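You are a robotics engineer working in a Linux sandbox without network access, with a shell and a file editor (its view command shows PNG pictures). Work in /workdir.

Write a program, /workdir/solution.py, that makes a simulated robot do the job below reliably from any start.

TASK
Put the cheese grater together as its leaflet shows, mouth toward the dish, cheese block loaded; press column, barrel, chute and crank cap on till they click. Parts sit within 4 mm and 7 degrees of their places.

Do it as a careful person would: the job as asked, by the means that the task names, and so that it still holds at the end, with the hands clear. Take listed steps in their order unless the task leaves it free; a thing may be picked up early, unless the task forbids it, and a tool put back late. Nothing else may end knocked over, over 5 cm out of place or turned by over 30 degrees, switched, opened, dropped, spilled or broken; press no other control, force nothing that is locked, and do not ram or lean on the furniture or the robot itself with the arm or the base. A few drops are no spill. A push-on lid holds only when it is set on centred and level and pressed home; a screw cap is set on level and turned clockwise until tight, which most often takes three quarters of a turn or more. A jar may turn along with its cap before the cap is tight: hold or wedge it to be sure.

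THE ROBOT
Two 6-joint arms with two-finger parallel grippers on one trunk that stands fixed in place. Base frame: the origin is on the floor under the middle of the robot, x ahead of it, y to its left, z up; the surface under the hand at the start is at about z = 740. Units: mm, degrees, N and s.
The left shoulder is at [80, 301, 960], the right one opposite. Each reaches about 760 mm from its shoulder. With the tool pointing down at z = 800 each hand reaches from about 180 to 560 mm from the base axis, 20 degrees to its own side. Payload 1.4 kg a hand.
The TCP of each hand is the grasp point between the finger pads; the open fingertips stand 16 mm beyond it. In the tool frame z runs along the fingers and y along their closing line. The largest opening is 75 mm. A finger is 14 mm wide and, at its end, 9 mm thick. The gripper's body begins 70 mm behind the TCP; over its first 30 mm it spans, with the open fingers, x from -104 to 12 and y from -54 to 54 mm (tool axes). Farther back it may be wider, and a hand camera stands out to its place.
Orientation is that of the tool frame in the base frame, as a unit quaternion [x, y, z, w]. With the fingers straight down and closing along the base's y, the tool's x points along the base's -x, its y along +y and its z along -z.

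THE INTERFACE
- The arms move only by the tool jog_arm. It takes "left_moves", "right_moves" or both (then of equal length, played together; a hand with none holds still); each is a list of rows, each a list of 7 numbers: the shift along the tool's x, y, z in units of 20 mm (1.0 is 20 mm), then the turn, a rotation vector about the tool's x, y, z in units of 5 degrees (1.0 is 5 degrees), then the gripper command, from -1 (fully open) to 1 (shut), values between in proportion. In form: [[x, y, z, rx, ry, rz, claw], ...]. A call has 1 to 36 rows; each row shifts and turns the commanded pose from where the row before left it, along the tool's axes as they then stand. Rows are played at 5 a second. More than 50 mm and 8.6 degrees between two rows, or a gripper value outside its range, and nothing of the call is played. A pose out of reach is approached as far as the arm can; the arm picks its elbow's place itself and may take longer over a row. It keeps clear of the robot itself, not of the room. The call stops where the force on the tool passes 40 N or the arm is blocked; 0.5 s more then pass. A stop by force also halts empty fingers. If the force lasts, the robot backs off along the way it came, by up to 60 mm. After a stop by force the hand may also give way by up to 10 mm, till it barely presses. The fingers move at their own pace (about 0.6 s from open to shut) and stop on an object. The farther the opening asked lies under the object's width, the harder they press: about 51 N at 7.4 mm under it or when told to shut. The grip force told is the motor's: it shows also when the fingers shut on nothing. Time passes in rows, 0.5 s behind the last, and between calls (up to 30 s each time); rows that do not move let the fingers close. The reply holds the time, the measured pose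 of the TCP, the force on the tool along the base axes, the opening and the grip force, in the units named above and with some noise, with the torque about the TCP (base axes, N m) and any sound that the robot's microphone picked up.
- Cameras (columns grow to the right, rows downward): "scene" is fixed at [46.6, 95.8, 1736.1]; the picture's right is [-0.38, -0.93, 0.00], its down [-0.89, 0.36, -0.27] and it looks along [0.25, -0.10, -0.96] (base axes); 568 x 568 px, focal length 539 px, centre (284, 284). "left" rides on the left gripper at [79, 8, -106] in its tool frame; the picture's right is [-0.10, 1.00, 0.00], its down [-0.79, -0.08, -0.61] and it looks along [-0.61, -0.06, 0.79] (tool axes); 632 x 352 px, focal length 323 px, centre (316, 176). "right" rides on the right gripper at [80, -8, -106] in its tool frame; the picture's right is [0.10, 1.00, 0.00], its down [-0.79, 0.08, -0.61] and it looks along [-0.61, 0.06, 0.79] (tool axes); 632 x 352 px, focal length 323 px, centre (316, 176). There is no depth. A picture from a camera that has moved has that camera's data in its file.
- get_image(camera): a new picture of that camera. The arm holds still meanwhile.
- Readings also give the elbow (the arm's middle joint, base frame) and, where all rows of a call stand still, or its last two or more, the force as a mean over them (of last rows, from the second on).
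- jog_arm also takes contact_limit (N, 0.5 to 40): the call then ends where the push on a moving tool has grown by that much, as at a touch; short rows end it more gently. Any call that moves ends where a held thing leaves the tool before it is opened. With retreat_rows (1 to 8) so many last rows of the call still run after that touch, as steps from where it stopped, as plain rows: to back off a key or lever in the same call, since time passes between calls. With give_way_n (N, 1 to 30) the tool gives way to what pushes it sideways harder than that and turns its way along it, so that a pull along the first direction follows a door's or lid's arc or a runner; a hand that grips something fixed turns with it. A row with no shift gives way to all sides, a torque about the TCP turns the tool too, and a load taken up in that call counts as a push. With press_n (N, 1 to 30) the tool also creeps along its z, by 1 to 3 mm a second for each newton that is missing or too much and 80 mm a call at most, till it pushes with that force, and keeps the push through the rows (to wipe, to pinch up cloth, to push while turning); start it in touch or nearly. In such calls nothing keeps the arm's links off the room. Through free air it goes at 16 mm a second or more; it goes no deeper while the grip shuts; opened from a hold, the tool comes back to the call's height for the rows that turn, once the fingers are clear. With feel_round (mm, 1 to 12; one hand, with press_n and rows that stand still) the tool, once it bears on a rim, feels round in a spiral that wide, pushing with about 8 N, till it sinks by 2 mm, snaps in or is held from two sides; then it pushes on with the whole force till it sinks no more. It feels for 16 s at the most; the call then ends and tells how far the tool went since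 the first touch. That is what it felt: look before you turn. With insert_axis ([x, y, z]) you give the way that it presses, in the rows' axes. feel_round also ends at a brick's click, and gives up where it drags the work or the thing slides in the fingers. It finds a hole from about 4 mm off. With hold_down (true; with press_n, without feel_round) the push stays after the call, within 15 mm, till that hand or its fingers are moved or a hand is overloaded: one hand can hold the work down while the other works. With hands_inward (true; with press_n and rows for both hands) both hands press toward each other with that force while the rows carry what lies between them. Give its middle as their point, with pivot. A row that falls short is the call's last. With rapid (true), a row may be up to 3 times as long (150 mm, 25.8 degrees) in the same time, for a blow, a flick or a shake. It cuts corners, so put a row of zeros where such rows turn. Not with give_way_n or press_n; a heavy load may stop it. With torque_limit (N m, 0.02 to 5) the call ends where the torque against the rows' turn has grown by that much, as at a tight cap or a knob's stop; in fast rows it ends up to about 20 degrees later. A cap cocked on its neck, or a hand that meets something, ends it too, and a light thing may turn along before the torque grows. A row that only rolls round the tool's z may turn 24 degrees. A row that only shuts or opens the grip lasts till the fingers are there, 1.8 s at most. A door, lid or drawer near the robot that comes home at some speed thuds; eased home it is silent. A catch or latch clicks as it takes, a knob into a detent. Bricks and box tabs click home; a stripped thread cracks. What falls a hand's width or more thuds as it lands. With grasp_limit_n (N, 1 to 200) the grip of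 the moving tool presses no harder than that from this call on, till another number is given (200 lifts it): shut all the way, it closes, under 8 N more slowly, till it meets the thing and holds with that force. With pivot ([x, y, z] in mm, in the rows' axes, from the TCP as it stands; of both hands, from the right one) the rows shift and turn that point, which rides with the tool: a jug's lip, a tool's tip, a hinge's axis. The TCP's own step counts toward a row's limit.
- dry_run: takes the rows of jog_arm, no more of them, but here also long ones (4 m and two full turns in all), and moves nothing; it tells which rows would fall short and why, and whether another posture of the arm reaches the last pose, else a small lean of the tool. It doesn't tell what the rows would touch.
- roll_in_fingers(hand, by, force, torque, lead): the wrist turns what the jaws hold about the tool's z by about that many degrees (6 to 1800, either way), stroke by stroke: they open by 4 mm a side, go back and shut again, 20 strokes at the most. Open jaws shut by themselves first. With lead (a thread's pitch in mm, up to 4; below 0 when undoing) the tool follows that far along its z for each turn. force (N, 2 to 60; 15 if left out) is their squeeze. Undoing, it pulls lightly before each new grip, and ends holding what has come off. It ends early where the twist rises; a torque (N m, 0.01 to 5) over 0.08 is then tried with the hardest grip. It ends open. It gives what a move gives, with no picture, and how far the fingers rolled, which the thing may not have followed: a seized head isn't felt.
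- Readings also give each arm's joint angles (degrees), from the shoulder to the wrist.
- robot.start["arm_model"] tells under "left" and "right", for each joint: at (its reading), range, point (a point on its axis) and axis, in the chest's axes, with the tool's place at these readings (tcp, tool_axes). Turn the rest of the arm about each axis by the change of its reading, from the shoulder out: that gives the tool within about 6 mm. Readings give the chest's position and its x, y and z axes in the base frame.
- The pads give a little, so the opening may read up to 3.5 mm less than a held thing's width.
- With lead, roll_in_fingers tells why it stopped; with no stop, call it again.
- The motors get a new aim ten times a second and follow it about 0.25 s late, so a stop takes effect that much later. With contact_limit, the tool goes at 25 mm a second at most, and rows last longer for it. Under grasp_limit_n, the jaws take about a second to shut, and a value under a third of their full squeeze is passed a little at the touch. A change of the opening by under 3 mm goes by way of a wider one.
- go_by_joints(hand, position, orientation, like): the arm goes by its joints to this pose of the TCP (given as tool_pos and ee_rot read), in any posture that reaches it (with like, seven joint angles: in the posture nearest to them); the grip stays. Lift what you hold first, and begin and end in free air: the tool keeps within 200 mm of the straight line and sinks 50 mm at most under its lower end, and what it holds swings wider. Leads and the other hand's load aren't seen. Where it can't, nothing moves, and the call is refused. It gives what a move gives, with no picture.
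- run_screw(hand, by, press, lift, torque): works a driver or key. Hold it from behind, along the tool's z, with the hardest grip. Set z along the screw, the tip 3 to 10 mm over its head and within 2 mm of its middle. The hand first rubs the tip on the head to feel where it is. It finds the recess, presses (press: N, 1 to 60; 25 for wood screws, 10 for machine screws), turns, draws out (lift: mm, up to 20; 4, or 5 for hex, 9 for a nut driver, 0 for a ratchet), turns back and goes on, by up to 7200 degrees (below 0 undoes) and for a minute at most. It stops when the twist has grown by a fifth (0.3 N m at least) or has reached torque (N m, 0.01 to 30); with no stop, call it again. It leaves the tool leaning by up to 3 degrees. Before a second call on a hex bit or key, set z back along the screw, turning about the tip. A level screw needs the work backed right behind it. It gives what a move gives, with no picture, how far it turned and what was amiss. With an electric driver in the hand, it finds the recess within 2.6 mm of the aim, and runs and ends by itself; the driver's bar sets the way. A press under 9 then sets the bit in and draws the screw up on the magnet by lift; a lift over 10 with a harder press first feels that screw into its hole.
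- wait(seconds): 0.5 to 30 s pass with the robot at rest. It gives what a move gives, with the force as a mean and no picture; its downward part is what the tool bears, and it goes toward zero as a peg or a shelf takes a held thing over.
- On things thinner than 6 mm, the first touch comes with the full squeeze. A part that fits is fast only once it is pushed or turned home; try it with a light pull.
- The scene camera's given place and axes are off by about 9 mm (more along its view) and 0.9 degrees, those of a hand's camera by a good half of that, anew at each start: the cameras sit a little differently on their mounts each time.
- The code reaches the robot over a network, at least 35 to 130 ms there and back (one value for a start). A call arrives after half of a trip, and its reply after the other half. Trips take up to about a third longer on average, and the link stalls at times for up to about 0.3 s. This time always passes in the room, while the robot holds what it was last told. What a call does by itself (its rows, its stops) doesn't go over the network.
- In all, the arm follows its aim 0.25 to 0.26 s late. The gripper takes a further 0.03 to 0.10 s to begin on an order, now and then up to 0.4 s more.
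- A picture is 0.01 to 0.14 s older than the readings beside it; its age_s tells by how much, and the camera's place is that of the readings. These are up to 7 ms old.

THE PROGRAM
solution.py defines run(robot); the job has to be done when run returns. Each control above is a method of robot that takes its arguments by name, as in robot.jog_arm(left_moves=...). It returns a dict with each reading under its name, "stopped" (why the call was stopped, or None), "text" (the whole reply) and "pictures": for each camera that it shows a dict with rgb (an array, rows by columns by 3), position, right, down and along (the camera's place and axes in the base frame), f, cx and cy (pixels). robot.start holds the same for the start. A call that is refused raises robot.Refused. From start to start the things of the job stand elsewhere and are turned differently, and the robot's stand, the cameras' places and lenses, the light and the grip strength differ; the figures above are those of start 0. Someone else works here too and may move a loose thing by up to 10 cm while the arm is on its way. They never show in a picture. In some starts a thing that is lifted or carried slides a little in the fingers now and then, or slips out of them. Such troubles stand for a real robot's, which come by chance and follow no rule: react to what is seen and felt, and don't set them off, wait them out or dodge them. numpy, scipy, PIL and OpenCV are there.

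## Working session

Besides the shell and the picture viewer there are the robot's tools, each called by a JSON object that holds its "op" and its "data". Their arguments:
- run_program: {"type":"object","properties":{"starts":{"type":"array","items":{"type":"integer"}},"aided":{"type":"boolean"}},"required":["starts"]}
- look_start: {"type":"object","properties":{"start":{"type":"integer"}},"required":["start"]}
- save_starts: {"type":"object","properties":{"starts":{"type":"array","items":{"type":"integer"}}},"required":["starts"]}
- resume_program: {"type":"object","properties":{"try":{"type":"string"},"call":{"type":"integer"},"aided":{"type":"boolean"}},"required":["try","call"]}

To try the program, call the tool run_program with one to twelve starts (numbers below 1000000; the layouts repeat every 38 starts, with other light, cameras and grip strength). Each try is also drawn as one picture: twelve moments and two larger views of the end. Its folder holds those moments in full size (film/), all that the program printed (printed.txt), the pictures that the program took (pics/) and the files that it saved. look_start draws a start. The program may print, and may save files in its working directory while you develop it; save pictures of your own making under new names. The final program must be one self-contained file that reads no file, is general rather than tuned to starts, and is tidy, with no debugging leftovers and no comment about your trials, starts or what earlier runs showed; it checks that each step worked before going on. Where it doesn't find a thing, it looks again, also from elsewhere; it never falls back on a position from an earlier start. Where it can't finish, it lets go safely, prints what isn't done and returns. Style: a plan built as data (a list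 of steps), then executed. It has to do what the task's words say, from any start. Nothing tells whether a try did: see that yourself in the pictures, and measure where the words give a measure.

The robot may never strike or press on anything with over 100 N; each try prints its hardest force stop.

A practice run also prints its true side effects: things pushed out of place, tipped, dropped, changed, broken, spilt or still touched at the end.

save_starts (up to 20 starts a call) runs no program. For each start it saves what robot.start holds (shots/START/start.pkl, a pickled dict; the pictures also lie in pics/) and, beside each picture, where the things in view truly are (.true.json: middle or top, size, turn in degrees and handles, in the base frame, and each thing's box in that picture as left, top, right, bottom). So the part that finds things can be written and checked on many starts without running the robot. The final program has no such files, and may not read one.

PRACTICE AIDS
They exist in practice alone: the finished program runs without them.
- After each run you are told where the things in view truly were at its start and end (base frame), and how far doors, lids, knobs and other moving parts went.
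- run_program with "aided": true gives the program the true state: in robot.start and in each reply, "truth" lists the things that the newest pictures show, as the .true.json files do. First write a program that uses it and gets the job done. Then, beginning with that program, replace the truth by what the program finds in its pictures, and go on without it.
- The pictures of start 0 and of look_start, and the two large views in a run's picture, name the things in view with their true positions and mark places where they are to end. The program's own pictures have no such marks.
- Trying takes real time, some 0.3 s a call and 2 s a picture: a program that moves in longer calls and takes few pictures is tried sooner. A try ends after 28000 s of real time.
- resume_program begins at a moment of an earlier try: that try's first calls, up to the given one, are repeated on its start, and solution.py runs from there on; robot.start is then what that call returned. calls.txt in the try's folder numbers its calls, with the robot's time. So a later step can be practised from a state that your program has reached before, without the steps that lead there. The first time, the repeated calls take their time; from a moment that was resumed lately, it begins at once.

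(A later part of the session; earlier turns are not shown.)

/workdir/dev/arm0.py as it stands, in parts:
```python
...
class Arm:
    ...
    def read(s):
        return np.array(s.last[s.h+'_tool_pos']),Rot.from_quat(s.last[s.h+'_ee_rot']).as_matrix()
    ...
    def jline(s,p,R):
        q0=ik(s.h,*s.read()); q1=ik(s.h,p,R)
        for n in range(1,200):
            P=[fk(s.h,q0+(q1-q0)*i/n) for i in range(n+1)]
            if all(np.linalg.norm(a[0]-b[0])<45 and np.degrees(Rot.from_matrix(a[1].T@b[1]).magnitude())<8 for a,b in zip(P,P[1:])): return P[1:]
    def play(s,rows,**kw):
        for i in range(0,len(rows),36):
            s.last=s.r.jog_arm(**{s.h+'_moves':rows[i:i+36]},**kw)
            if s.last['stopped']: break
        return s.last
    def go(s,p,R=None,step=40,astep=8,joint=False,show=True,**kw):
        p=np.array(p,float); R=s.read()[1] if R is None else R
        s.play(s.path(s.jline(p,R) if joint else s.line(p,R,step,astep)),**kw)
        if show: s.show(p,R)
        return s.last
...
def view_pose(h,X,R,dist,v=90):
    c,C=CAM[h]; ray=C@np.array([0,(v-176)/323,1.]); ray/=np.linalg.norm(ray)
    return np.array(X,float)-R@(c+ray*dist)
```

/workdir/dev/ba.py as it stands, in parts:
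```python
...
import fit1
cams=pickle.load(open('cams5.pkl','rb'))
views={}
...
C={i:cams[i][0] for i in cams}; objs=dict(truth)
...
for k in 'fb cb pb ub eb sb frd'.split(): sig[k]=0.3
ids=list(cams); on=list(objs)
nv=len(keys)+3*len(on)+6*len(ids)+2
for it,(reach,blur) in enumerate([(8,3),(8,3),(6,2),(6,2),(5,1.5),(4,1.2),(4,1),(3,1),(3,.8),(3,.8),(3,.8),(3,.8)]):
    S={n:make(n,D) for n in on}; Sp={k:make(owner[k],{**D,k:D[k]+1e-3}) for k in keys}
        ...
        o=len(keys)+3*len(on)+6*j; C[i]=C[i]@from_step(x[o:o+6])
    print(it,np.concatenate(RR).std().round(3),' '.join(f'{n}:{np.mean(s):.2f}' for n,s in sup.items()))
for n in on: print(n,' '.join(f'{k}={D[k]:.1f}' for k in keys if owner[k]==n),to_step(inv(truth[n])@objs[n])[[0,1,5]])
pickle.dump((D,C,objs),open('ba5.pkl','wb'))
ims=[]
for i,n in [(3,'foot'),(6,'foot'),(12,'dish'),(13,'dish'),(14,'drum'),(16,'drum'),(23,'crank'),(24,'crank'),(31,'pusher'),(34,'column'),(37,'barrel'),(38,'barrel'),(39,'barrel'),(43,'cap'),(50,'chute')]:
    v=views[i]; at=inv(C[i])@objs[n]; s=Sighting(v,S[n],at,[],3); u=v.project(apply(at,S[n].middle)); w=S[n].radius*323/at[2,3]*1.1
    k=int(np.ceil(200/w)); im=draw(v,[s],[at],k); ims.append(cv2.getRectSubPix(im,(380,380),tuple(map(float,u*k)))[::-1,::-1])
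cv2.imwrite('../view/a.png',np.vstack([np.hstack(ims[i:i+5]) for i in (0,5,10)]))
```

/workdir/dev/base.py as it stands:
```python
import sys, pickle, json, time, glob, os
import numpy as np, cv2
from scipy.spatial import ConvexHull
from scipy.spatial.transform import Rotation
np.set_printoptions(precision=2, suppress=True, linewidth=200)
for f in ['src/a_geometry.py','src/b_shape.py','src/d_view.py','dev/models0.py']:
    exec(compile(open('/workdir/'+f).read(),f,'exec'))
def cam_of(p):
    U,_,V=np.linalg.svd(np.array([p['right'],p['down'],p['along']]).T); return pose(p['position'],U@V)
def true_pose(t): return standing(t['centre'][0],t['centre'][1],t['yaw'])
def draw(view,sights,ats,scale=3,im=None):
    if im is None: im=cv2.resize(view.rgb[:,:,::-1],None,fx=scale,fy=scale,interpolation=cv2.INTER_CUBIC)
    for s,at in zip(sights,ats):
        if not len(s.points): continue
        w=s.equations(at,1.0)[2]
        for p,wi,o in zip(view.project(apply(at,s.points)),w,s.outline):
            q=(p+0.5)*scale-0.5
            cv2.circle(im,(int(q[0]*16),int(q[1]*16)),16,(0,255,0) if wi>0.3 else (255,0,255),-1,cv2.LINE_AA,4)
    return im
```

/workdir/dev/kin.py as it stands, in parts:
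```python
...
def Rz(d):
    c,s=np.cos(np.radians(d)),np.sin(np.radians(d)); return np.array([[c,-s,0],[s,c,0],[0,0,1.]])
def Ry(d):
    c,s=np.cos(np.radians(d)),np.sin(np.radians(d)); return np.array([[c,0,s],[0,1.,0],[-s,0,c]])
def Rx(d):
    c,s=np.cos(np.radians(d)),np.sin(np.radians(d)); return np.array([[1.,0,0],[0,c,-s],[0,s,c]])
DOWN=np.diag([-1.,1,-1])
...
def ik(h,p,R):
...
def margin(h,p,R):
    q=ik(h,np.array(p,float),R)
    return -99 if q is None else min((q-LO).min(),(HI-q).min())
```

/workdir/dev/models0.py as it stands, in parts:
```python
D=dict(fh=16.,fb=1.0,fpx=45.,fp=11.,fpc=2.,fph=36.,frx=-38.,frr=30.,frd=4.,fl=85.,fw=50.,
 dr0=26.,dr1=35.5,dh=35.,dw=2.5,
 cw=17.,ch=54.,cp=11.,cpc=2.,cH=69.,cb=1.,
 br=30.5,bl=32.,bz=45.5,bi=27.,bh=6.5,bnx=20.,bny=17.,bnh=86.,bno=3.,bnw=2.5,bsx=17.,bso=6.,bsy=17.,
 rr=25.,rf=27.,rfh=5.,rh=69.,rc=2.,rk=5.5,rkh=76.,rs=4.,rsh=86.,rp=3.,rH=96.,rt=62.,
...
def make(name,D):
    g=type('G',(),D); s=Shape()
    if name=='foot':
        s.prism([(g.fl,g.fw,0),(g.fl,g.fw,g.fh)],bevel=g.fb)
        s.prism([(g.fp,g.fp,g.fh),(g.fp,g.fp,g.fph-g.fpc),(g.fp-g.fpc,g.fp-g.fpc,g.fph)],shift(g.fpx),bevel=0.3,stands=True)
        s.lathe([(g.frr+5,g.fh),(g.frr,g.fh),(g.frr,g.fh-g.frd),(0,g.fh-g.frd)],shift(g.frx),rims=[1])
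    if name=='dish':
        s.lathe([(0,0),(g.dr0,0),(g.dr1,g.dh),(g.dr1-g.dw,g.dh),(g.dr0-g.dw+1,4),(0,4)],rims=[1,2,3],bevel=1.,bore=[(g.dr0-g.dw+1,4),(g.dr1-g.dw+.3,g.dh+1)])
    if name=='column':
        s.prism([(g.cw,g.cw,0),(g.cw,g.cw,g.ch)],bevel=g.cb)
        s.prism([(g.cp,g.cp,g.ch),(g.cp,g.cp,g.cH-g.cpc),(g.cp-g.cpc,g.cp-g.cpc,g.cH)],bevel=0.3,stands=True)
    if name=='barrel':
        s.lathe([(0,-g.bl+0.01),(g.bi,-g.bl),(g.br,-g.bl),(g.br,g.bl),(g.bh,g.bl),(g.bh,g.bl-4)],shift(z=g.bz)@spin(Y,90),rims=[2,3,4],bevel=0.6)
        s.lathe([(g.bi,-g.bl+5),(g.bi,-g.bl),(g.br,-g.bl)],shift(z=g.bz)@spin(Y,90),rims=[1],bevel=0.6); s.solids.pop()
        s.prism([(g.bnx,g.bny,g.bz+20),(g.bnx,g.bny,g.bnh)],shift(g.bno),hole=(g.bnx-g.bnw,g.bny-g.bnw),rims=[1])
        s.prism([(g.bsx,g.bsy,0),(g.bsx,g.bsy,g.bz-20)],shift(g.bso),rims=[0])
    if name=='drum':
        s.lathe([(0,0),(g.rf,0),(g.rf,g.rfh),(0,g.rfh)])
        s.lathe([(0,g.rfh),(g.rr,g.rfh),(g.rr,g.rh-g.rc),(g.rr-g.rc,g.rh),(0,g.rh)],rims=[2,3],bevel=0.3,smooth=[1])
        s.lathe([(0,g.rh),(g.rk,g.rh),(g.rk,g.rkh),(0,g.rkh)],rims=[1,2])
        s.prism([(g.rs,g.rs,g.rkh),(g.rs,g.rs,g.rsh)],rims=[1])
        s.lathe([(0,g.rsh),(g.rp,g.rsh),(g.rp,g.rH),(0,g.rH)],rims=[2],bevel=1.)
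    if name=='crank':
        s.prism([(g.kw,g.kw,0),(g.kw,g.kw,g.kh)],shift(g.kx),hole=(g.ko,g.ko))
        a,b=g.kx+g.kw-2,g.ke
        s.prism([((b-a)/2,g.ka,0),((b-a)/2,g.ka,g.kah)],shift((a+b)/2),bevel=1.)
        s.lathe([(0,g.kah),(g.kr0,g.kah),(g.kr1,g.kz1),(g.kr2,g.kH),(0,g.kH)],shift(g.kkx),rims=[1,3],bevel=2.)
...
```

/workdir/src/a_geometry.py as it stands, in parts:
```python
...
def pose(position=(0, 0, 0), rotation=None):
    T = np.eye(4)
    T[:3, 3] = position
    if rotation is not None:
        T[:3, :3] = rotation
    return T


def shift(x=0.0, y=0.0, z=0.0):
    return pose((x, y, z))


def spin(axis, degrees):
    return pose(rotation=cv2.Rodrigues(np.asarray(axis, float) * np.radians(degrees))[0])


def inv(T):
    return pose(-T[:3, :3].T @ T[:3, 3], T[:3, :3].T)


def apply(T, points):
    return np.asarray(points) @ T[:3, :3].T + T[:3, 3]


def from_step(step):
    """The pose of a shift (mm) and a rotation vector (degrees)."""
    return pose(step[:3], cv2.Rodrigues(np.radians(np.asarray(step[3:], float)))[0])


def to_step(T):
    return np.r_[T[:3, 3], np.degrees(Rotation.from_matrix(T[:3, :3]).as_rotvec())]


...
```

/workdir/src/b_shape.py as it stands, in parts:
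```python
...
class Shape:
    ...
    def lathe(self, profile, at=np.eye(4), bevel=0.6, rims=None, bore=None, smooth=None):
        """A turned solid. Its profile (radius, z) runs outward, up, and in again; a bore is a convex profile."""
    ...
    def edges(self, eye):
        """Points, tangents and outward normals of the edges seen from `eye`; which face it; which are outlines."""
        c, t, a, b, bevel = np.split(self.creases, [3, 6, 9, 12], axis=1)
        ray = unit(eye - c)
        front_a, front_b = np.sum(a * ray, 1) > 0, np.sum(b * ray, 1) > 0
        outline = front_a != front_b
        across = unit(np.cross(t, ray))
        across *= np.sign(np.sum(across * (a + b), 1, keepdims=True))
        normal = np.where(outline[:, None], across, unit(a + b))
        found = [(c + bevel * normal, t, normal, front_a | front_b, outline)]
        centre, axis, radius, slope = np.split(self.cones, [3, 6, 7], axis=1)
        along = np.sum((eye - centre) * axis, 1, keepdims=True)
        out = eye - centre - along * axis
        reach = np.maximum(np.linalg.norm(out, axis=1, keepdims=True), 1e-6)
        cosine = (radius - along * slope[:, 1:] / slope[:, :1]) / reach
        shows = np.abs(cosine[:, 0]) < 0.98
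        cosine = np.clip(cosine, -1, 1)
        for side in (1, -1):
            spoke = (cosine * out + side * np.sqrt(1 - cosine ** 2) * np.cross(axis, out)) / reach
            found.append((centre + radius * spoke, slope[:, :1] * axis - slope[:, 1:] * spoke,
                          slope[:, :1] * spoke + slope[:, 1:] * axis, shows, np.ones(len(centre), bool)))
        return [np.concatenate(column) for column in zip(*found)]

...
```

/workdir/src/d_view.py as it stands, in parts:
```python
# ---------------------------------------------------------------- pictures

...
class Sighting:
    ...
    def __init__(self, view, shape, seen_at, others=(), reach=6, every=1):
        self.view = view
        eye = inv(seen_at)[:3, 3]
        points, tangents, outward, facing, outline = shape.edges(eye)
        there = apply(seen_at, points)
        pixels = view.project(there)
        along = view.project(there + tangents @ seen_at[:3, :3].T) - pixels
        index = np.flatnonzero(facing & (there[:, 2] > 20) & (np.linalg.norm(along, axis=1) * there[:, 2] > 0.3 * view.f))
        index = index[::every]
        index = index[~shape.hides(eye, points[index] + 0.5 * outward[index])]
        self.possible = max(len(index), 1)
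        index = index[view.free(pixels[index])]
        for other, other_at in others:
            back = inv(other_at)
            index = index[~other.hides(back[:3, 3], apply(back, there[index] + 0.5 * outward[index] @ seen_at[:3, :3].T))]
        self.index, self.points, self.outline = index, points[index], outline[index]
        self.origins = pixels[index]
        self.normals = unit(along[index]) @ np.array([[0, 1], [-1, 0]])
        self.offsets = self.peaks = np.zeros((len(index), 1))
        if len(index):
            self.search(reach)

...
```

View /workdir/view/a.png

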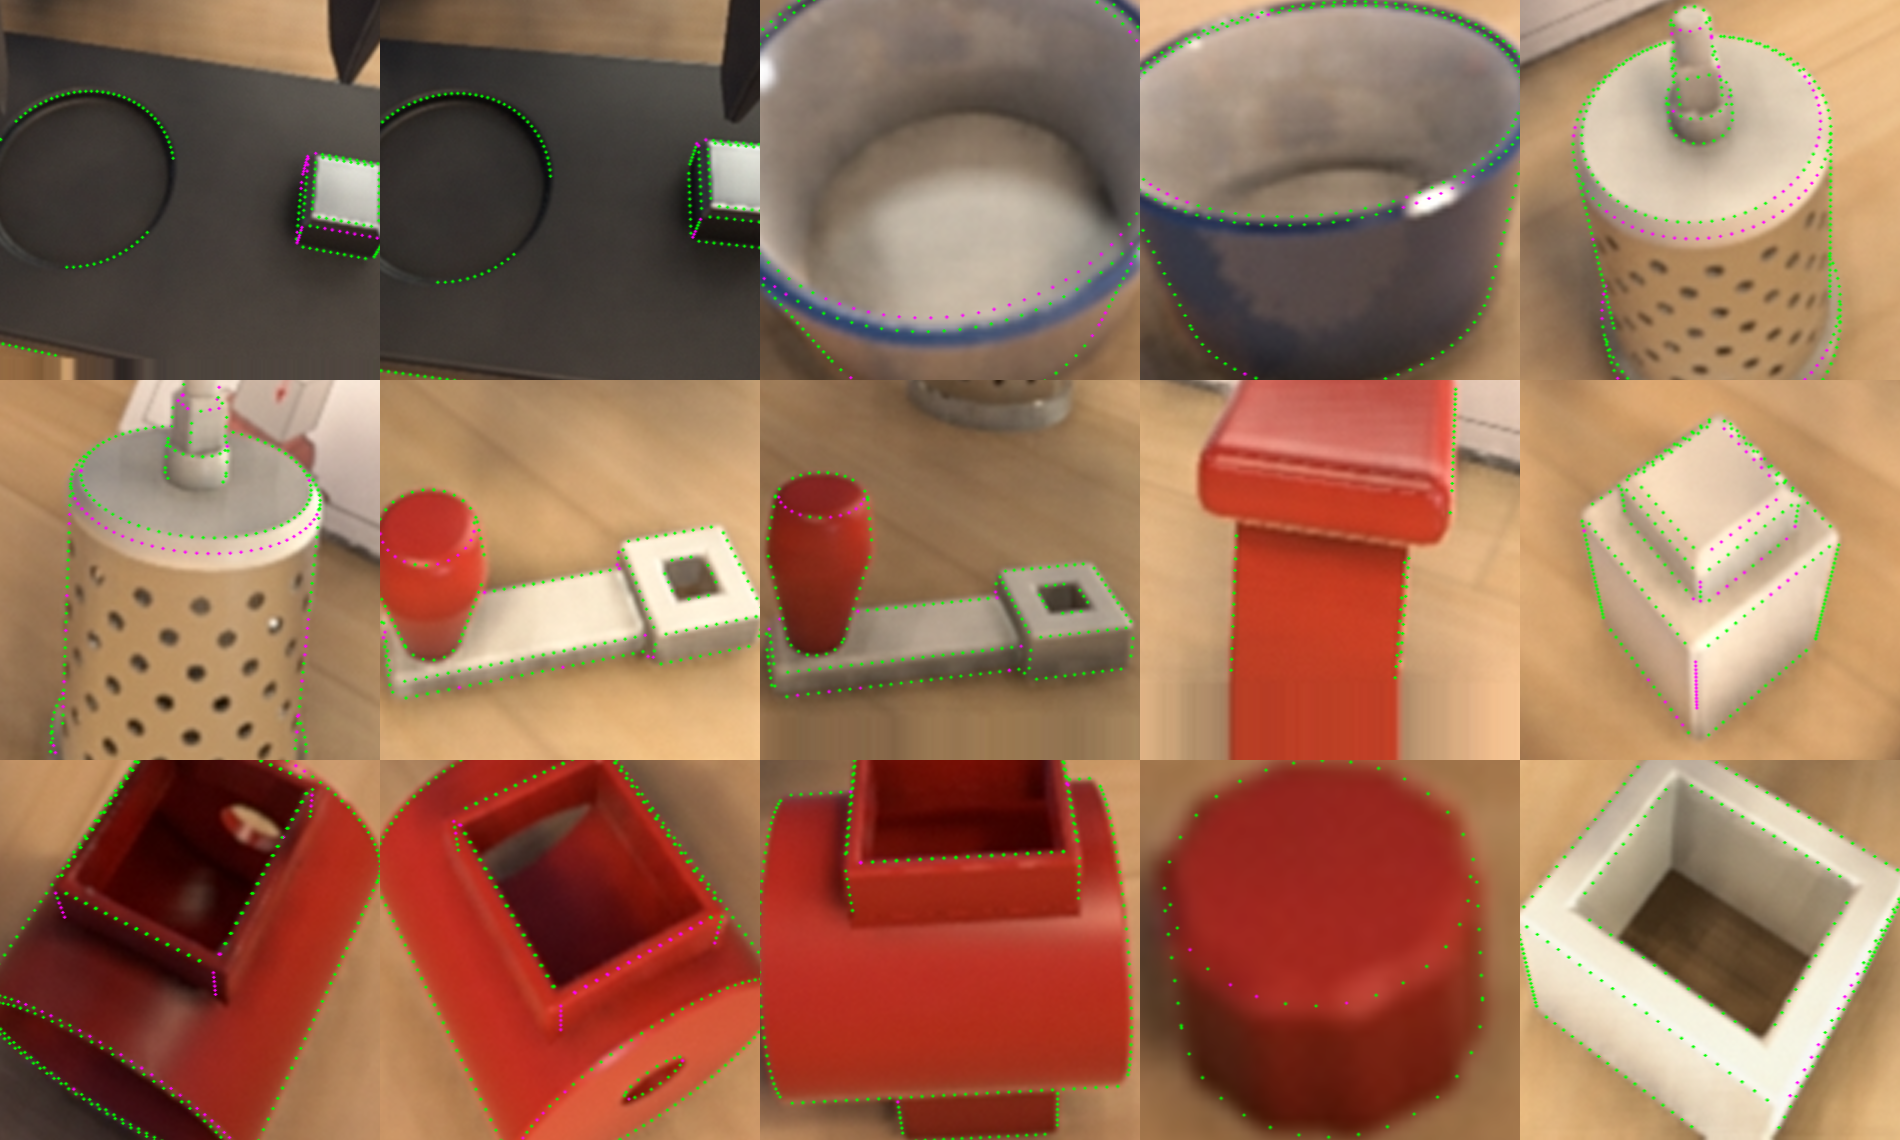

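```bash
cd /workdir; python3 - <<'E'
import re
s=open('src/b_shape.py').read()
s=s.replace("found = [(c + bevel * normal, t, normal, front_a | front_b, outline)]","found = [(c + bevel * normal, t, normal * (0.5 + 0.45 * bevel), front_a | front_b, outline)]")
s=s.replace("slope[:, :1] * spoke + slope[:, 1:] * axis, shows","0.5 * (slope[:, :1] * spoke + slope[:, 1:] * axis), shows")
s=s.replace("Points, tangents and outward normals of","Points, tangents and steps off the surface of")
open('src/b_shape.py','w').write(s)
s=open('src/d_view.py').read()
s=s.replace("0.5 * outward[index]","outward[index]")
open('src/d_view.py','w').write(s)
s=open('dev/models0.py').read()
s=s.replace("br=30.5,bl=32.,bz=45.5,bi=27.,bh=6.5,bnx=20.,bny=17.,bnh=86.,bno=3.,bnw=2.5,bsx=17.,bso=6.,bsy=17.","br=29.7,bl=32.,bz=48,bi=26.5,bh=6.5,bnx=20.,bny=17.,bnh=86.,bno=4.,bnw=3,bsx=17.,bso=4.,bsy=17.")
s=s.replace("frx=-38.","frx=-35.5").replace("rfh=5.","rfh=6.").replace("rt=62.","rt=63.").replace("dr0=26.,dr1=35.5,dh=35.,dw=2.5","dr0=26.,dr1=34.6,dh=34.5,dw=2.5,dz=2.5,df=3.,dfr=24.")
s=s.replace("s.lathe([(0,0),(g.dr0,0),(g.dr1,g.dh),(g.dr1-g.dw,g.dh),(g.dr0-g.dw+1,4),(0,4)],rims=[1,2,3],bevel=1.,bore=[(g.dr0-g.dw+1,4),(g.dr1-g.dw+.3,g.dh+1)])",
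"""s.lathe([(0,0),(g.dr0,0),(g.dr1-.7,g.dh-g.dz),(g.dr1,g.dh-g.dz),(g.dr1,g.dh),(g.dr1-g.dw,g.dh),(g.dfr,g.df),(0,g.df)],rims=[1,3,4,5,6],bevel=1.,smooth=[1],bore=[(g.dfr,g.df),(g.dr1-g.dw+.3,g.dh+1)])""")
s=s.replace("s.lathe([(0,g.rfh),(g.rr,g.rfh),(g.rr,g.rh-g.rc),(g.rr-g.rc,g.rh),(0,g.rh)],rims=[2,3],bevel=0.3,smooth=[1])","s.lathe([(0,g.rfh),(g.rr,g.rfh),(g.rr,g.rt),(g.rr,g.rh-g.rc),(g.rr-g.rc,g.rh),(0,g.rh)],rims=[2,3,4],bevel=0.3,smooth=[1,2])")
open('dev/models0.py','w').write(s)
s=open('dev/ba.py').read()
s=s.replace("cams=pickle.load(open('cams5.pkl','rb'))","cams=pickle.load(open('cams5.pkl','rb')); Cb=pickle.load(open('ba5.pkl','rb'))[1]; cams={i:(Cb[i],cams[i][1]) for i in cams if i not in(22,50)}").replace("[(8,3),(8,3),(6,2),(6,2),(5,1.5),","[(5,1.5),(5,1.5),(5,1.5),(4,1.2),(4,1.2),").replace("open('ba5.pkl','wb')","open('ba5b.pkl','wb')").replace("(50,'chute')","(51,'chute')").replace("np.ceil(200/w)","max(2,np.floor(200/w))").replace("    print(it,","    if it>9: print(it,")
s=s.replace("ids=list(cams)","sig['bnw']=0.2;sig['bny']=0.3\nids=list(cams)")
open('dev/ba.py','w').write(s)
E
cd dev; python3 ba.py; cat > armfit.py <<'E'
from base import *
import kin
from scipy.optimize import least_squares
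log=pickle.load(open('../runs/005_start0/log.pkl','rb')); D,C,objs=pickle.load(open('ba5b.pkl','rb'))
def chain(h,q):
    s=1 if h=='left' else -1
    T=shift(60,300*s,960)@spin(Z,-s*q[0]); F=[(T[:3,3],-s*Z)]
    for off,a in [((20,0,0),q[1]),((0,0,264),q[2]),((-60,0,245),q[3])]:
        T=T@shift(*off)@spin(Y,a); F.append((T[:3,3],T[:3,1]))
    T=T@shift(z=74)@spin(X,-s*(q[4]-90)); F.append((T[:3,3],-s*T[:3,0]))
    T=T@spin(Z,-s*q[5]); F.append((T[:3,3],-s*T[:3,2]))
    return T@shift(44,0,166.3),F
def grav(h,q):
    T,F=chain(h,q)
    M=[(1,(F[1][0]+F[2][0])/2,1.47),(2,(F[2][0]+F[3][0])/2,0.98),(3,(F[3][0]+F[4][0])/2,.47),(5,apply(T,[-44,0,-110]),1.0)]
    return np.array([sum(np.cross(p-F[j][0],[0,0,-9.81*m])@F[j][1] for k,p,m in M if k>=j)/1000 for j in range(6)])
for h in ['left','right']:
    ids=[i for i in C if log[i]['h']==h and i not in (42,43)]
    Q=[];HE=[]
    for i in ids:
        r=log[i]['read']; R=Rotation.from_quat(r[h+'_ee_rot']).as_matrix(); p=np.array(r[h+'_tool_pos'])
        Q.append(kin.ik(h,p,R)); HE.append(to_step(inv(pose(p,R))@cam_of(log[i]['pic'])))
    print(h,np.mean(HE,0),np.std(HE,0)); E0=from_step(np.mean(HE,0))
    G=[grav(h,q) for q in Q]
    def res(x,full=False):
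        out=[to_step(inv(chain(h,q+x[:6]+x[6:12]*g)[0]@E0@from_step(x[12:18]))@C[i]) for i,q,g in zip(ids,Q,G)]
        if full: return np.array(out)
        return np.r_[(np.array(out)*[1,1,1,4,4,4]).ravel(),x[:6]/2,x[6:12]/1,x[12:15]/3,x[15:18]/.4]
    x=least_squares(res,np.zeros(18),loss='soft_l1',f_scale=2).x
    print('off',x[:6],'comp',x[6:12],'mount',x[12:]); r=res(x,True); print('rms',r.std(0))
    for i,q,g in zip(ids,Q,G):
        T=C[i]@inv(E0@from_step(x[12:18])); qt=kin.ik(h,T[:3,3],T[:3,:3])
        if h=='right' or i<21: print(i,q.round(0),g.round(1),(qt-q).round(1),(qt-q-x[:6]-x[6:12]*g).round(1))
E
python3 armfit.py
```

```text
10 0.479 foot:0.76 dish:0.74 drum:0.55 crank:0.71 cheese:0.77 pusher:0.75 column:0.72 barrel:0.79 cap:0.82 chute:0.73
focal,k1 [-0.73 -0.25]
foot fh=17.2 fb=2.7 fpx=45.0 fp=11.1 fpc=2.2 fph=35.6 frx=-35.6 frr=29.8 frd=4.0 fl=85.0 fw=49.9 [-0.35  0.19 -0.31]
dish dr0=25.3 dr1=36.0 dh=34.0 dw=3.1 dz=0.1 df=4.8 dfr=24.8 [ 0.4   0.08 -0.  ]
drum rr=25.0 rf=27.3 rfh=9.7 rh=68.8 rc=2.4 rk=6.0 rkh=76.3 rs=4.0 rsh=85.0 rp=3.4 rH=96.0 rt=64.1 [ 0.2   0.33 -0.03]
crank kx=-25.2 kw=11.0 kh=9.9 ko=4.4 ka=8.1 kah=5.8 ke=34.9 kkx=26.2 kr0=5.3 kr1=10.0 kz1=26.5 kr2=8.5 kH=37.7 [-0.02  0.24 -0.51]
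cheese ex=14.9 ey=11.9 eh=35.8 eb=1.3 [-0.87  0.46  0.32]
pusher sx=21.7 sy=18.7 sh=61.6 sz=50.2 six=15.8 siy=13.1 sb=3.4 [ 0.51 -0.91  0.15]
column cw=17.0 ch=54.0 cp=11.0 cpc=1.9 cH=68.8 cb=0.7 [ 0.22 -0.21  0.2 ]
barrel br=29.4 bl=32.0 bz=48.1 bi=26.6 bh=6.4 bnx=19.7 bny=16.9 bnh=86.1 bno=4.4 bnw=3.0 bsx=16.7 bso=4.0 bsy=16.1 [-0.71  0.43 -0.11]
cap pr=10.2 ph=14.7 pb=1.3 [0.61 0.74 0.  ]
chute ux=23.5 uy=20.4 uh=42.7 uix=16.9 uiy=13.9 ub=0.6 [-0.12  0.51  0.06]
left [  79.27    8.28 -106.3   -28.8   -31.66   91.72] [0.88 0.52 0.64 0.29 0.3  0.15]
off [ 0.81 -2.03  1.46 -2.24  1.16 -0.34] comp [-0.    0.11 -0.01  0.58  0.05 -0.  ] mount [-4.36  3.47 -2.99  0.09  0.08  0.27]
rms [2.23 1.8  2.37 0.4  0.28 0.29]
1 [43. 46. 81. 75. 90. -0.] [ 0.   9.9  3.9 -0.5  0.  -0. ] [ 0.7 -0.9  1.8 -3.3  1.1  0.2] [-0.1  0.   0.4 -0.7 -0.1  0.5]
2 [ 50.  18. 118.  45.  90. -54.] [ 0.   6.6  4.1 -0.   0.  -0. ] [ 1.2 -0.4  0.7 -1.9  1.6  0. ] [ 0.4  0.9 -0.7  0.4  0.4  0.4]
3 [ 36.  18. 117.  47.  90.  54.] [ 0.   6.6  4.1 -0.  -0.   0. ] [ 1.2 -1.4  1.7 -2.6  1.3 -0.1] [ 0.4 -0.1  0.3 -0.3  0.2  0.2]
4 [ 43.   5. 133.  28.  90.  -1.] [ 0.   5.1  4.3  0.3 -0.  -0. ] [ 1.7 -1.   0.9 -1.8  1.8  0.2] [ 0.8  0.5 -0.5  0.2  0.7  0.5]
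10 [ 27.  30. 100.  50.  89. -54.] [ 0.   8.5  4.3 -0.   0.  -0. ] [ 1.1 -1.5  2.1 -2.9  1.4 -0.1] [ 0.2 -0.4  0.7 -0.6  0.3  0.3]
11 [ 15.  30. 100.  52.  90.  55.] [ 0.   8.4  4.3 -0.  -0.  -0. ] [ 1.  -1.1  0.9 -1.4  1.3  0.4] [ 0.2 -0.  -0.5  0.9  0.1  0.8]
12 [ 21.  18. 117.  30.  90.  -1.] [ 0.   7.   4.5  0.4  0.  -0. ] [ 0.9 -1.4  1.6 -2.4  1.2 -0.3] [ 0.1 -0.2  0.2 -0.4  0.   0. ]
13 [ 21.  -3. 149.  -2.  90.  -1.] [ 0.   4.   4.4  0.8  0.  -0. ] [ 0.7 -1.9  1.5 -1.7  1.1 -0.6] [-0.1 -0.3  0.1  0.1 -0.1 -0.3]
14 [26. 49. 59. 58. 89.  0.] [ 0.  11.4  5.2  0.3  0.  -0. ] [ 0.8 -1.2  2.4 -3.   0.9 -0.6] [-0.  -0.5  1.  -0.9 -0.2 -0.2]
15 [ 26.  21. 110.  13.  90.   0.] [ 0.   8.1  5.2  0.9 -0.  -0. ] [ 0.9 -1.2  1.1 -1.2  1.3 -0.3] [ 0.1 -0.1 -0.3  0.5  0.2  0.1]
17 [ 45.  57.  53.  71.  89. -56.] [ 0.  11.7  4.8 -0.   0.   0. ] [ 1.2 -1.1  2.3 -2.6  1.6  0. ] [ 0.4 -0.3  0.9 -0.4  0.4  0.4]
18 [36. 55. 55. 70. 90. 56.] [ 0.  11.6  4.8 -0.  -0.   0. ] [ 0.9 -1.7  3.2 -3.5  1.2 -0.4] [ 0.1 -0.9  1.8 -1.2 -0.  -0. ]
19 [40. 40. 82. 43. 90. -1.] [ 0.  10.2  5.   0.4 -0.  -0. ] [ 1.  -0.8  1.4 -2.2  1.4 -0.5] [ 0.2  0.1  0.  -0.2  0.2 -0.1]
20 [ 40.  18. 123.   4.  90.   0.] [0.  7.2 4.7 0.8 0.  0. ] [ 0.9 -1.   1.2 -1.9  1.6 -0.7] [ 0.1  0.3 -0.2 -0.1  0.5 -0.3]
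right [  78.58   -7.45 -104.77  -31.05  -28.15   81.04] [0.7  0.48 0.6  0.27 0.35 0.16]
off [ 0.9  -4.09  4.6  -5.63 -0.74  0.87] comp [-0.    0.2  -0.19  0.34 -0.09  0.  ] mount [ 2.39 -0.78  9.01  0.54  0.04 -0.04]
rms [3.5  2.57 2.9  0.39 0.16 0.51]
6 [57. 53. 60. 68. 90. 56.] [ 0.  11.3  4.7 -0.   0.   0. ] [ 1.1 -2.6  5.6 -7.  -0.7  1.3] [ 0.2 -0.7  1.9 -1.4  0.1  0.5]
7 [ 67.  52.  62.  68.  90. -56.] [ 0.  11.3  4.7 -0.1 -0.   0. ] [ 1.3 -1.1  3.3 -6.  -0.5  1.5] [ 0.4  0.7 -0.4 -0.4  0.2  0.6]
8 [62. 37. 87. 41. 90.  1.] [ 0.   9.9  4.9  0.4 -0.  -0. ] [ 1.3 -1.2  3.  -5.7 -0.4  1.2] [ 0.4  0.9 -0.7 -0.2  0.4  0.3]
9 [ 62.  17. 125.   3.  90.   0.] [ 0.   7.   4.7  0.8 -0.   0. ] [ 1.9 -1.1  2.4 -5.5  0.5  0.8] [ 1.   1.6 -1.3 -0.2  1.3 -0.1]
16 [39. 40. 82. 24. 90.  0.] [ 0.  10.7  5.4  0.8  0.   0. ] [ 0.6 -2.3  3.9 -5.2 -0.6  0.3] [-0.3 -0.3  0.3  0.1  0.1 -0.6]
21 [35. 56. 54. 71. 90. 56.] [ 0.  11.7  4.8 -0.   0.  -0. ] [ 0.4 -4.9  9.2 -8.7 -1.1  0.8] [-0.5 -3.1  5.5 -3.1 -0.4 -0.1]
23 [40. 39. 83. 43. 90.  1.] [ 0.  10.2  5.   0.4  0.  -0. ] [ 0.9 -2.8  4.9 -6.3 -0.4  0.8] [-0.  -0.7  1.2 -0.8  0.3 -0. ]
24 [ 40.  18. 123.   4.  91.   0.] [ 0.   7.3  4.7  0.8 -0.  -0. ] [ 1.1 -2.3  3.5 -5.9 -0.   0.6] [ 0.2  0.4 -0.3 -0.5  0.7 -0.3]
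25 [30. 47. 81. 75. 89.  0.] [ 0.   9.9  3.9 -0.6  0.   0. ] [ 0.7 -3.5  6.4 -7.8 -1.4  1.1] [-0.2 -1.4  2.5 -2.  -0.6  0.3]
26 [ 23.  18. 117.  45.  90.  54.] [ 0.   6.7  4.1 -0.  -0.   0. ] [ 0.7 -3.4  4.3 -5.5 -0.9  0.8] [-0.2 -0.6  0.5  0.1 -0.2 -0.1]
27 [ 37.  18. 118.  45.  90. -54.] [ 0.   6.6  4.1 -0.  -0.  -0. ] [ 1.2 -2.5  3.6 -5.2 -0.8  1.7] [ 0.3  0.3 -0.2  0.4 -0.1  0.8]
28 [ 30.   5. 133.  28.  90.   1.] [ 0.   5.1  4.3  0.3  0.  -0. ] [ 1.1 -3.2  3.5 -4.8 -0.8  1.1] [ 0.2 -0.1 -0.3  0.7 -0.   0.2]
29 [ 30. -21. 161.   7.  90.  -1.] [0.  1.7 4.7 0.8 0.  0. ] [ 1.9 -4.8  2.7 -3.4  0.2  1.4] [ 1.  -1.  -1.   2.   0.9  0.5]
30 [21. 49. 69. 49. 90.  1.] [ 0.  11.2  5.1  0.3  0.   0. ] [-0.2 -3.8  6.8 -7.4 -1.4  0.1] [-1.1 -2.   3.2 -1.8 -0.6 -0.8]
31 [ 20.  27. 109.   8.  90.   0.] [ 0.   8.7  4.9  0.8 -0.   0. ] [ 0.1 -2.6  3.6 -5.  -1.3 -0.1] [-0.8 -0.3 -0.1  0.3 -0.5 -1. ]
49 [ 35.  25. 110.  46.  89.  54.] [ 0.   7.5  4.1 -0.   0.  -0. ] [ 0.7 -2.7  4.2 -6.  -1.3  1. ] [-0.2 -0.1  0.4 -0.4 -0.6  0.1]
51 [ 42.  10. 127.  30.  90.   0.] [ 0.   5.8  4.4  0.3 -0.  -0. ] [ 1.5 -2.4  3.1 -5.  -0.5  1.5] [ 0.6  0.6 -0.7  0.6  0.2  0.7]
52 [ 43. -10. 155.   1.  90.   1.] [ 0.   3.   4.5  0.8 -0.   0. ] [ 2.4 -3.4  2.7 -3.6  0.6  1.6] [ 1.5  0.1 -1.1  1.8  1.4  0.7]
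```

View /workdir/view/a.png

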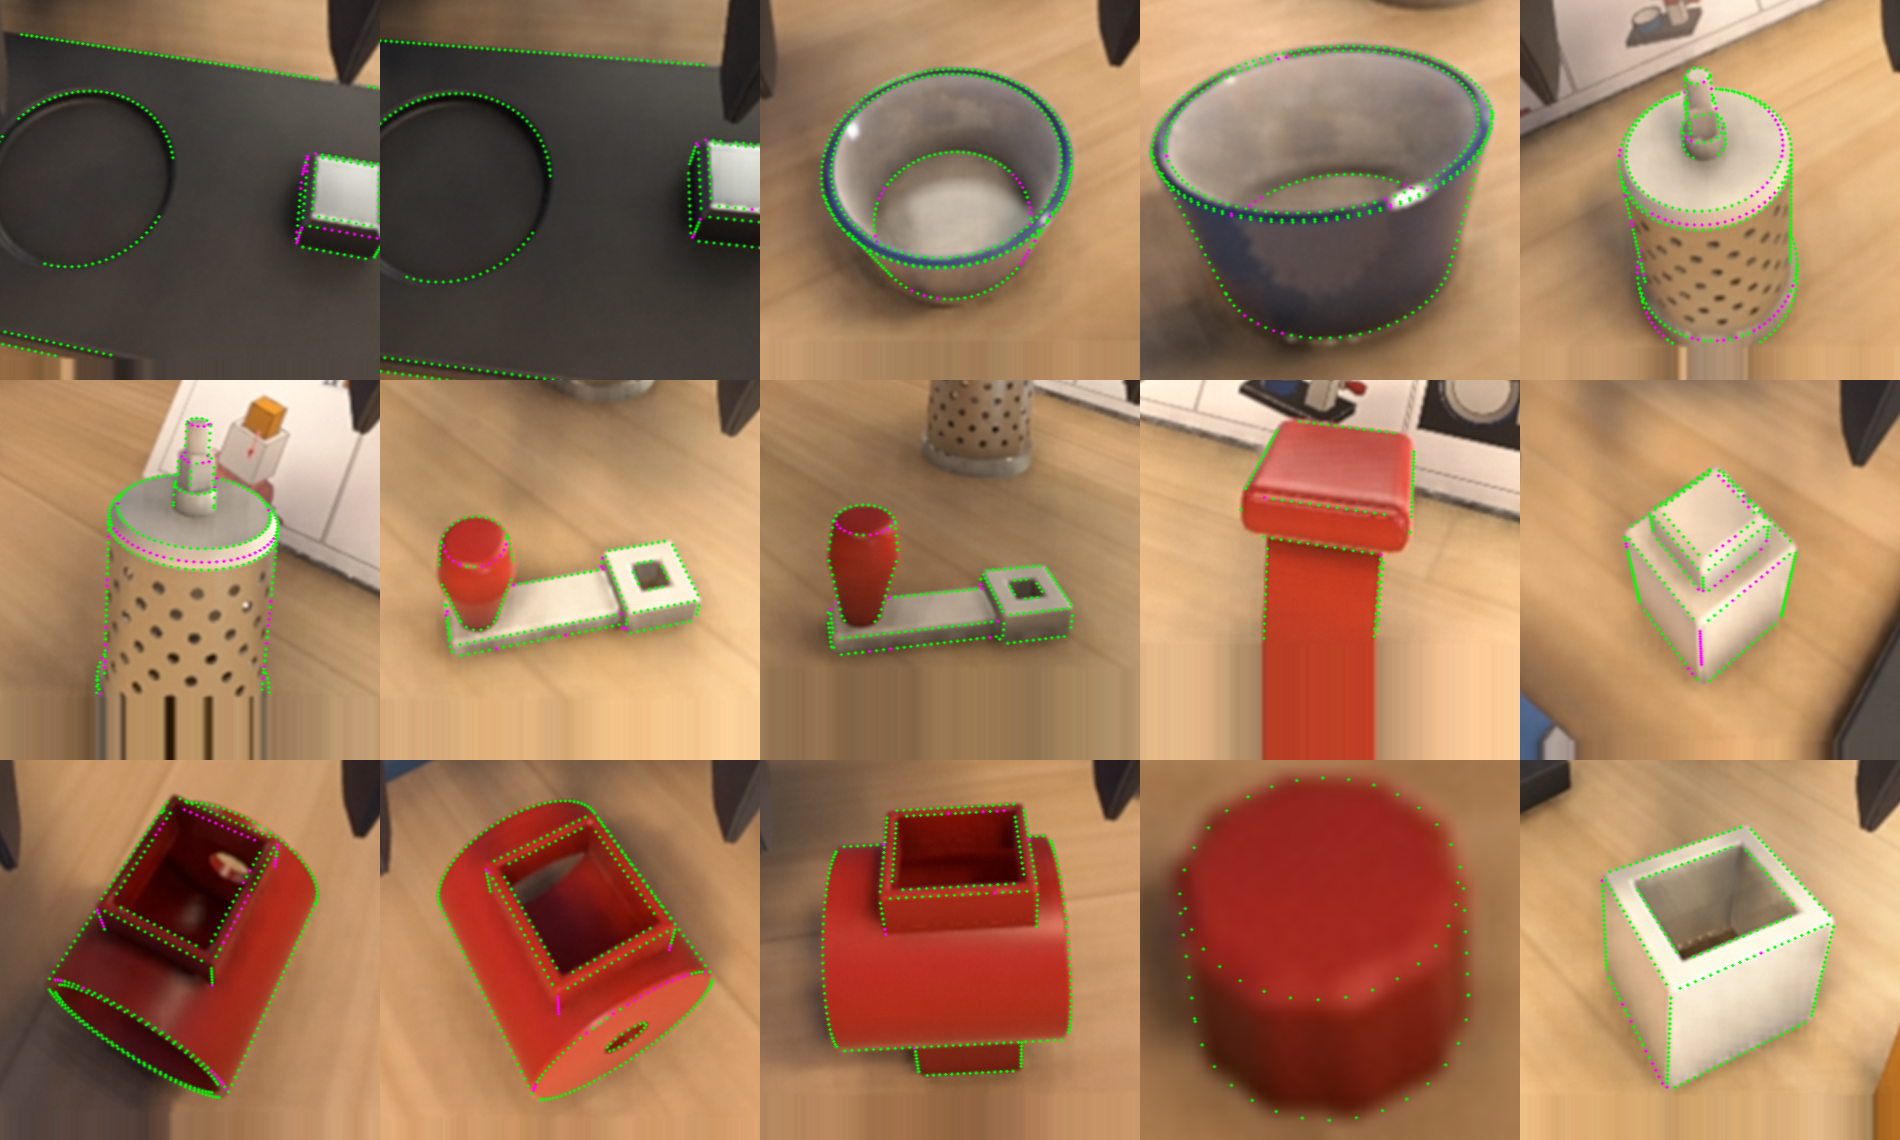

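```bash
cd /workdir/dev; cat > armfit2.py <<'E'
from base import *
import kin
from scipy.optimize import least_squares
src=open('armfit.py').read(); exec(src[src.index('def chain'):src.index("for h in ['left'")])
log=pickle.load(open('../runs/005_start0/log.pkl','rb')); D,C,objs=pickle.load(open('ba5b.pkl','rb'))
st=pickle.load(open('../shots/0/start.pkl','rb'))
for h in ['left','right']:
    ids=[i for i in C if log[i]['h']==h and i not in (42,43,21)]
    E0=inv(pose(st[h+'_tool_pos'],Rotation.from_quat(st[h+'_ee_rot']).as_matrix()))@cam_of(st['pictures'][h])
    Q=[];Qr=[]
    for i in ids:
        T=cam_of(log[i]['pic'])@inv(E0); Q.append(kin.ik(h,T[:3,3],T[:3,:3]))
        r=log[i]['read']; Qr.append(kin.ik(h,np.array(r[h+'_tool_pos']),Rotation.from_quat(r[h+'_ee_rot']).as_matrix()))
    print(h,to_step(E0)); print((np.array(Q)-Qr).mean(0),(np.array(Q)-Qr).std(0))
    G=[grav(h,q) for q in Q]; B=shift(60,300 if h=='left' else -300,920)
    for name,use in [('basic',[]),('base',range(18,24)),('gain',range(24,30)),('sign',range(30,36)),('all',range(18,36))]:
      mask=np.zeros(36); mask[:18]=1; mask[list(use)]=1
      def res(x,full=False):
        x=x*mask
        out=[to_step(inv(B@from_step(x[18:24])@inv(B)@chain(h,q+x[:6]+x[6:12]*g+x[24:30]*(q-[30,30,90,40,90,0])/50+x[30:36]*np.tanh(g/.2))[0]@E0@from_step(x[12:18]))@C[i]) for i,q,g in zip(ids,Q,G)]
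        if full: return np.array(out)
        return np.r_[(np.array(out)*[1,1,1,4,4,4]).ravel(),x[:6]/2,x[6:12]/1,x[12:15]/3,x[15:18]/.4,x[18:21]/5,x[21:24]/1,x[24:]]
      x=least_squares(res,np.zeros(36),loss='soft_l1',f_scale=2).x; r=res(x,True)
      print(name,'rms',r.std(0),'\n   off',x[:6],'comp',x[6:12],'mount',x[12:18],'\n    ',x[list(use)])
E
python3 armfit2.py
```

```text
left [  79.93    9.04 -107.69  -28.39  -31.31   91.87]
[ 0.05 -0.14  0.33 -0.74  0.    0.11] [0.07 0.2  0.36 0.29 0.07 0.09]
basic rms [2.05 1.65 2.3  0.37 0.29 0.3 ] 
   off [ 0.86 -1.79  2.31 -1.94  1.14 -0.31] comp [-0.    0.11 -0.23  1.    0.03 -0.  ] mount [-4.06  3.53 -2.81 -0.27  0.14  0.31] 
     []
base rms [1.24 0.77 1.01 0.18 0.27 0.2 ] 
   off [ 0.17  0.46  0.58 -1.62  0.62 -0.85] comp [-0.    0.04 -0.11  0.8   0.01  0.  ] mount [-3.35  3.42 -2.11 -0.22  0.1   0.28] 
     [-6.21 -1.53 -0.01  0.03 -1.07 -0.04]
gain rms [1.78 1.16 2.14 0.38 0.3  0.31] 
   off [ 0.83 -0.81  1.61 -1.69  1.1  -0.36] comp [-0.   -0.   -0.12  0.71  0.01 -0.  ] mount [-4.13  2.7  -2.71 -0.26  0.16  0.33] 
     [ 0.51  0.77  0.   -0.33 -0.03 -0.21]
sign rms [2.06 1.65 2.3  0.37 0.28 0.3 ] 
   off [ 0.86 -1.46  2.01 -1.94  1.14 -0.31] comp [-0.    0.11 -0.27  0.75  0.03  0.  ] mount [-4.04  3.54 -2.82 -0.28  0.15  0.31] 
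     [ 0.   -0.35  0.46  0.19  0.17  0.  ]
all rms [1.29 0.64 0.88 0.18 0.25 0.19] 
   off [ 0.19  0.21 -0.13 -1.28  0.61 -0.84] comp [-0.    0.05  0.02  0.36  0.01  0.  ] mount [-3.39  2.69 -1.59 -0.24  0.11  0.29] 
     [-5.7  -1.66 -0.09  0.03 -1.07 -0.05  0.17  0.18  0.15 -0.38 -0.03 -0.14 -0.    0.05 -0.03  0.02  0.07  0.  ]
right [  80.11   -7.53 -106.11  -30.52  -27.79   81.11]
[-0.01  0.01  0.01 -0.69 -0.08 -0.01] [0.07 0.07 0.1  0.27 0.06 0.07]
basic rms [2.98 2.64 2.93 0.39 0.16 0.44] 
   off [ 0.81 -3.6   4.93 -5.17 -0.79  0.8 ] comp [-0.    0.17 -0.29  0.57 -0.08  0.  ] mount [ 3.02  0.15  9.78 -0.03  0.   -0.09] 
     []
base rms [0.66 0.47 0.45 0.21 0.15 0.13] 
   off [-0.38  0.11  0.91 -3.69 -1.65 -0.16] comp [-0.    0.05 -0.17  0.5  -0.    0.  ] mount [ 1.75 -2.13 12.18 -0.03  0.13  0.01] 
     [-14.89  -0.84  -0.04  -0.03  -1.12  -0.1 ]
gain rms [2.21 1.36 2.94 0.38 0.29 0.44] 
   off [ 0.52 -1.88  6.88 -5.22 -0.82  0.73] comp [-0.   -0.   -0.67 -0.34 -0.1   0.  ] mount [ 3.4  -0.15  8.07 -0.01  0.01 -0.1 ] 
     [ 0.91  0.36 -1.06 -1.53  0.22 -0.33]
sign rms [2.98 2.65 2.86 0.39 0.15 0.44] 
   off [ 0.81 -3.01  4.12 -5.13 -0.79  0.79] comp [ 0.    0.17 -0.28  0.18 -0.08 -0.  ] mount [ 3.03 -0.    9.99 -0.06 -0.   -0.1 ] 
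     [-0.   -0.63  0.77  0.32 -0.39  0.  ]
all rms [0.65 0.47 0.27 0.21 0.14 0.1 ] 
   off [-0.4  -0.13  0.58 -3.5  -1.67 -0.15] comp [ 0.    0.09 -0.18  0.1  -0.01 -0.  ] mount [ 1.8  -2.39 12.18 -0.05  0.13  0.01] 
     [-14.84  -0.84  -0.4   -0.03  -1.15  -0.1    0.06  -0.08   0.12  -0.06   0.01  -0.15   0.    -0.03   0.14   0.26  -0.03   0.  ]
```

```bash
cd /workdir/dev; cat > t.py <<'E'
from base import *
for s in range(38):
    T={}
    for c in ['scene','left','right']:
        for t in json.load(open(f'../shots/{s}/pics/000_{c}.true.json'))['things']: T[t['name']]=t
    h=np.array(T['mill hopper']['centre'])
    print(s,h[:2],T['mill hopper']['yaw'],*[f"{n[:6]} {np.array(t['centre'])-h} {t['yaw']} {t['size'] if 'leaf' in n else ''}" for n,t in T.items() if 'leaflet' in n or 'pot' in n])
E
python3 t.py | cut -c1-150
cd ..; cat dev/kin.py dev/arm0.py > solution.py; cat >> solution.py <<'E'
def run(robot):
    A={h:Arm(robot,h) for h in ['left','right']}
    log=[]
    def pic(h,tag):
        a=A[h]; r0=dict(a.last); a.play([[0,0,0,0,0,0,a.g]]*2)
        r=robot.get_image(camera=h); r1=a.last
        log.append(dict(tag=tag,h=h,pic=r['pictures'][h],truth=r['truth'],read={k:v for k,v in r1.items() if k not in('pictures','truth')},read0={k:v for k,v in r0.items() if k not in('pictures','truth')}))
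    T={t['name']:t for t in robot.start['truth']}
    park={'left':([200,300,970],Rz(0)@DOWN),'right':([230,-350,970],DOWN)}
    A['right'].go(*park['right'],joint=True,show=False)
    S={'left':[(250,290,975,0,0),(400,290,960,0,8),(400,130,960,-20,8),(260,130,975,-20,0)],'right':[(270,-150,975,15,0),(400,-120,960,15,8),(400,20,960,30,12),(270,20,975,30,0)]}
    rng=np.random.default_rng(1)
    for h in A:
        a=A[h]
        for k,(x,y,z,yaw,tilt) in enumerate(S[h]):
            a.g=[-1,1,-1,1][k]
            a.go([x,y,z],Rz(yaw)@Ry(-tilt)@DOWN,joint=True,show=False); pic(h,'survey')
        X=np.array(T['grater foot']['centre']); az=np.degrees(np.arctan2(X[1]-(300 if h=='left' else -300),X[0]-60)); n=0
        for i in range(300):
            R=Rz(az+rng.uniform(-30,30))@Ry(-rng.uniform(-15,45))@Rx(rng.uniform(-35,35))@DOWN@Rz(rng.uniform(-80,80))
            p=view_pose(h,X,R,rng.uniform(220,300),v=100)
            pts=np.array([p+R@v for v in [(0,0,16),(-104,54,-70),(-104,-54,-70),(95,0,-106),(12,54,-70),(12,-54,-70),(-44,0,-200)]])
            if margin(h,p,R)<8 or pts[:,2].min()<885 or pts[:,1].max()>350 or pts[:,0].min()<190 or pts[:,0].max()>600: continue
            P=a.jline(p,R)
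            if min(min((pp+RR@v)[2] for v in [(0,0,16),(-104,54,-70),(-104,-54,-70),(95,0,-106)]) for pp,RR in P)<860: continue
            a.g=[-1,-.5,0,.5,1,-1,0.2,-.7][n]; a.go(p,R,joint=True,show=False); pic(h,'calib'); n+=1
            if n==8: break
        a.g=-1; a.go(*park[h],joint=True,show=False)
    pickle.dump(log,open('log.pkl','wb'))
E
```

```text
0 [ 365. -280.] 0.0 cast i [ -30. -205.    8.] -90.0 
1 [ 465. -230.] 0.0
2 [ 415. -280.] 0.0 cast i [ -30. -205.    8.] -90.0 
3 [ 365. -230.] 0.0 cast i [ -30. -205.    8.] -90.0 
4 [ 365. -280.] 0.0 cast i [ -30. -205.    8.] -90.0  cheese [355. 352. 103.] -89.0 [420.0, 193.0, 265.0]
5 [ 365. -230.] 0.0
6 [ 365. -280.] 0.0
7 [ 515. -230.] 0.0 cast i [ -30. -205.    8.] -90.0 
8 [ 415. -280.] 0.0 cast i [ -30. -205.    8.] -90.0 
9 [ 465. -280.] 0.0
10 [ 465. -230.] 0.0 cast i [ -30. -205.    8.] -90.0 
11 [ 415. -280.] 0.0 cast i [ -30. -205.    8.] -90.0 
12 [ 465. -280.] 0.0 cast i [ -30. -205.    8.] -90.0 
13 [ 415. -230.] 0.0 cast i [ -30. -205.    8.] -90.0 
14 [ 465. -180.] 0.0 cast i [ -30. -205.    8.] -90.0 
15 [ 415. -230.] 0.0
16 [ 465. -280.] 0.0
17 [ 415. -280.] 0.0 cast i [ -30. -205.    8.] -90.0 
18 [ 415. -280.] 0.0 cast i [ -30. -205.    8.] -90.0 
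19 [ 465. -280.] 0.0 cast i [ -30. -205.    8.] -90.0 
20 [ 415. -230.] 0.0 cast i [ -30. -205.    8.] -90.0 
21 [ 415. -280.] 0.0 cast i [ -30. -205.    8.] -90.0 
22 [ 365. -230.] 0.0 cast i [ -30. -205.    8.] -90.0 
23 [ 415. -230.] 0.0
24 [ 465. -230.] 0.0 cast i [ -30. -205.    8.] -90.0 
25 [ 415. -280.] 0.0
26 [ 415. -280.] 0.0 cast i [ -30. -205.    8.] -90.0 
27 [ 465. -230.] 0.0 cast i [ -30. -205.    8.] -90.0 
28 [ 365. -280.] 0.0 cheese [359. 465. 103.] -92.0 [420.0, 193.0, 265.0]
29 [ 365. -280.] 0.0 cheese [346. 385. 103.] -88.0 [420.0, 193.0, 265.0]
30 [ 365. -280.] 0.0 cheese [326. 380. 103.] -89.0 [420.0, 193.0, 265.0]
31 [ 465. -280.] 0.0 cast i [ -30. -205.    8.] -90.0 
32 [ 415. -230.] 0.0 cast i [ -30. -205.    8.] -90.0 
33 [ 465. -230.] 0.0 cast i [ -30. -205.    8.] -90.0 
34 [ 365. -280.] 0.0 cast i [ -30. -205.    8.] -90.0 
35 [ 365. -280.] 0.0 cheese [362. 326. 103.] -90.0 [420.0, 193.0, 265.0] cast i [ -30. -205.    8.] -90.0 
36 [ 465. -180.] 0.0 cast i [ -30. -205.    8.] -90.0 
37 [ 415. -230.] 0.0 cast i [ -30. -205.    8.] -90.0 
```

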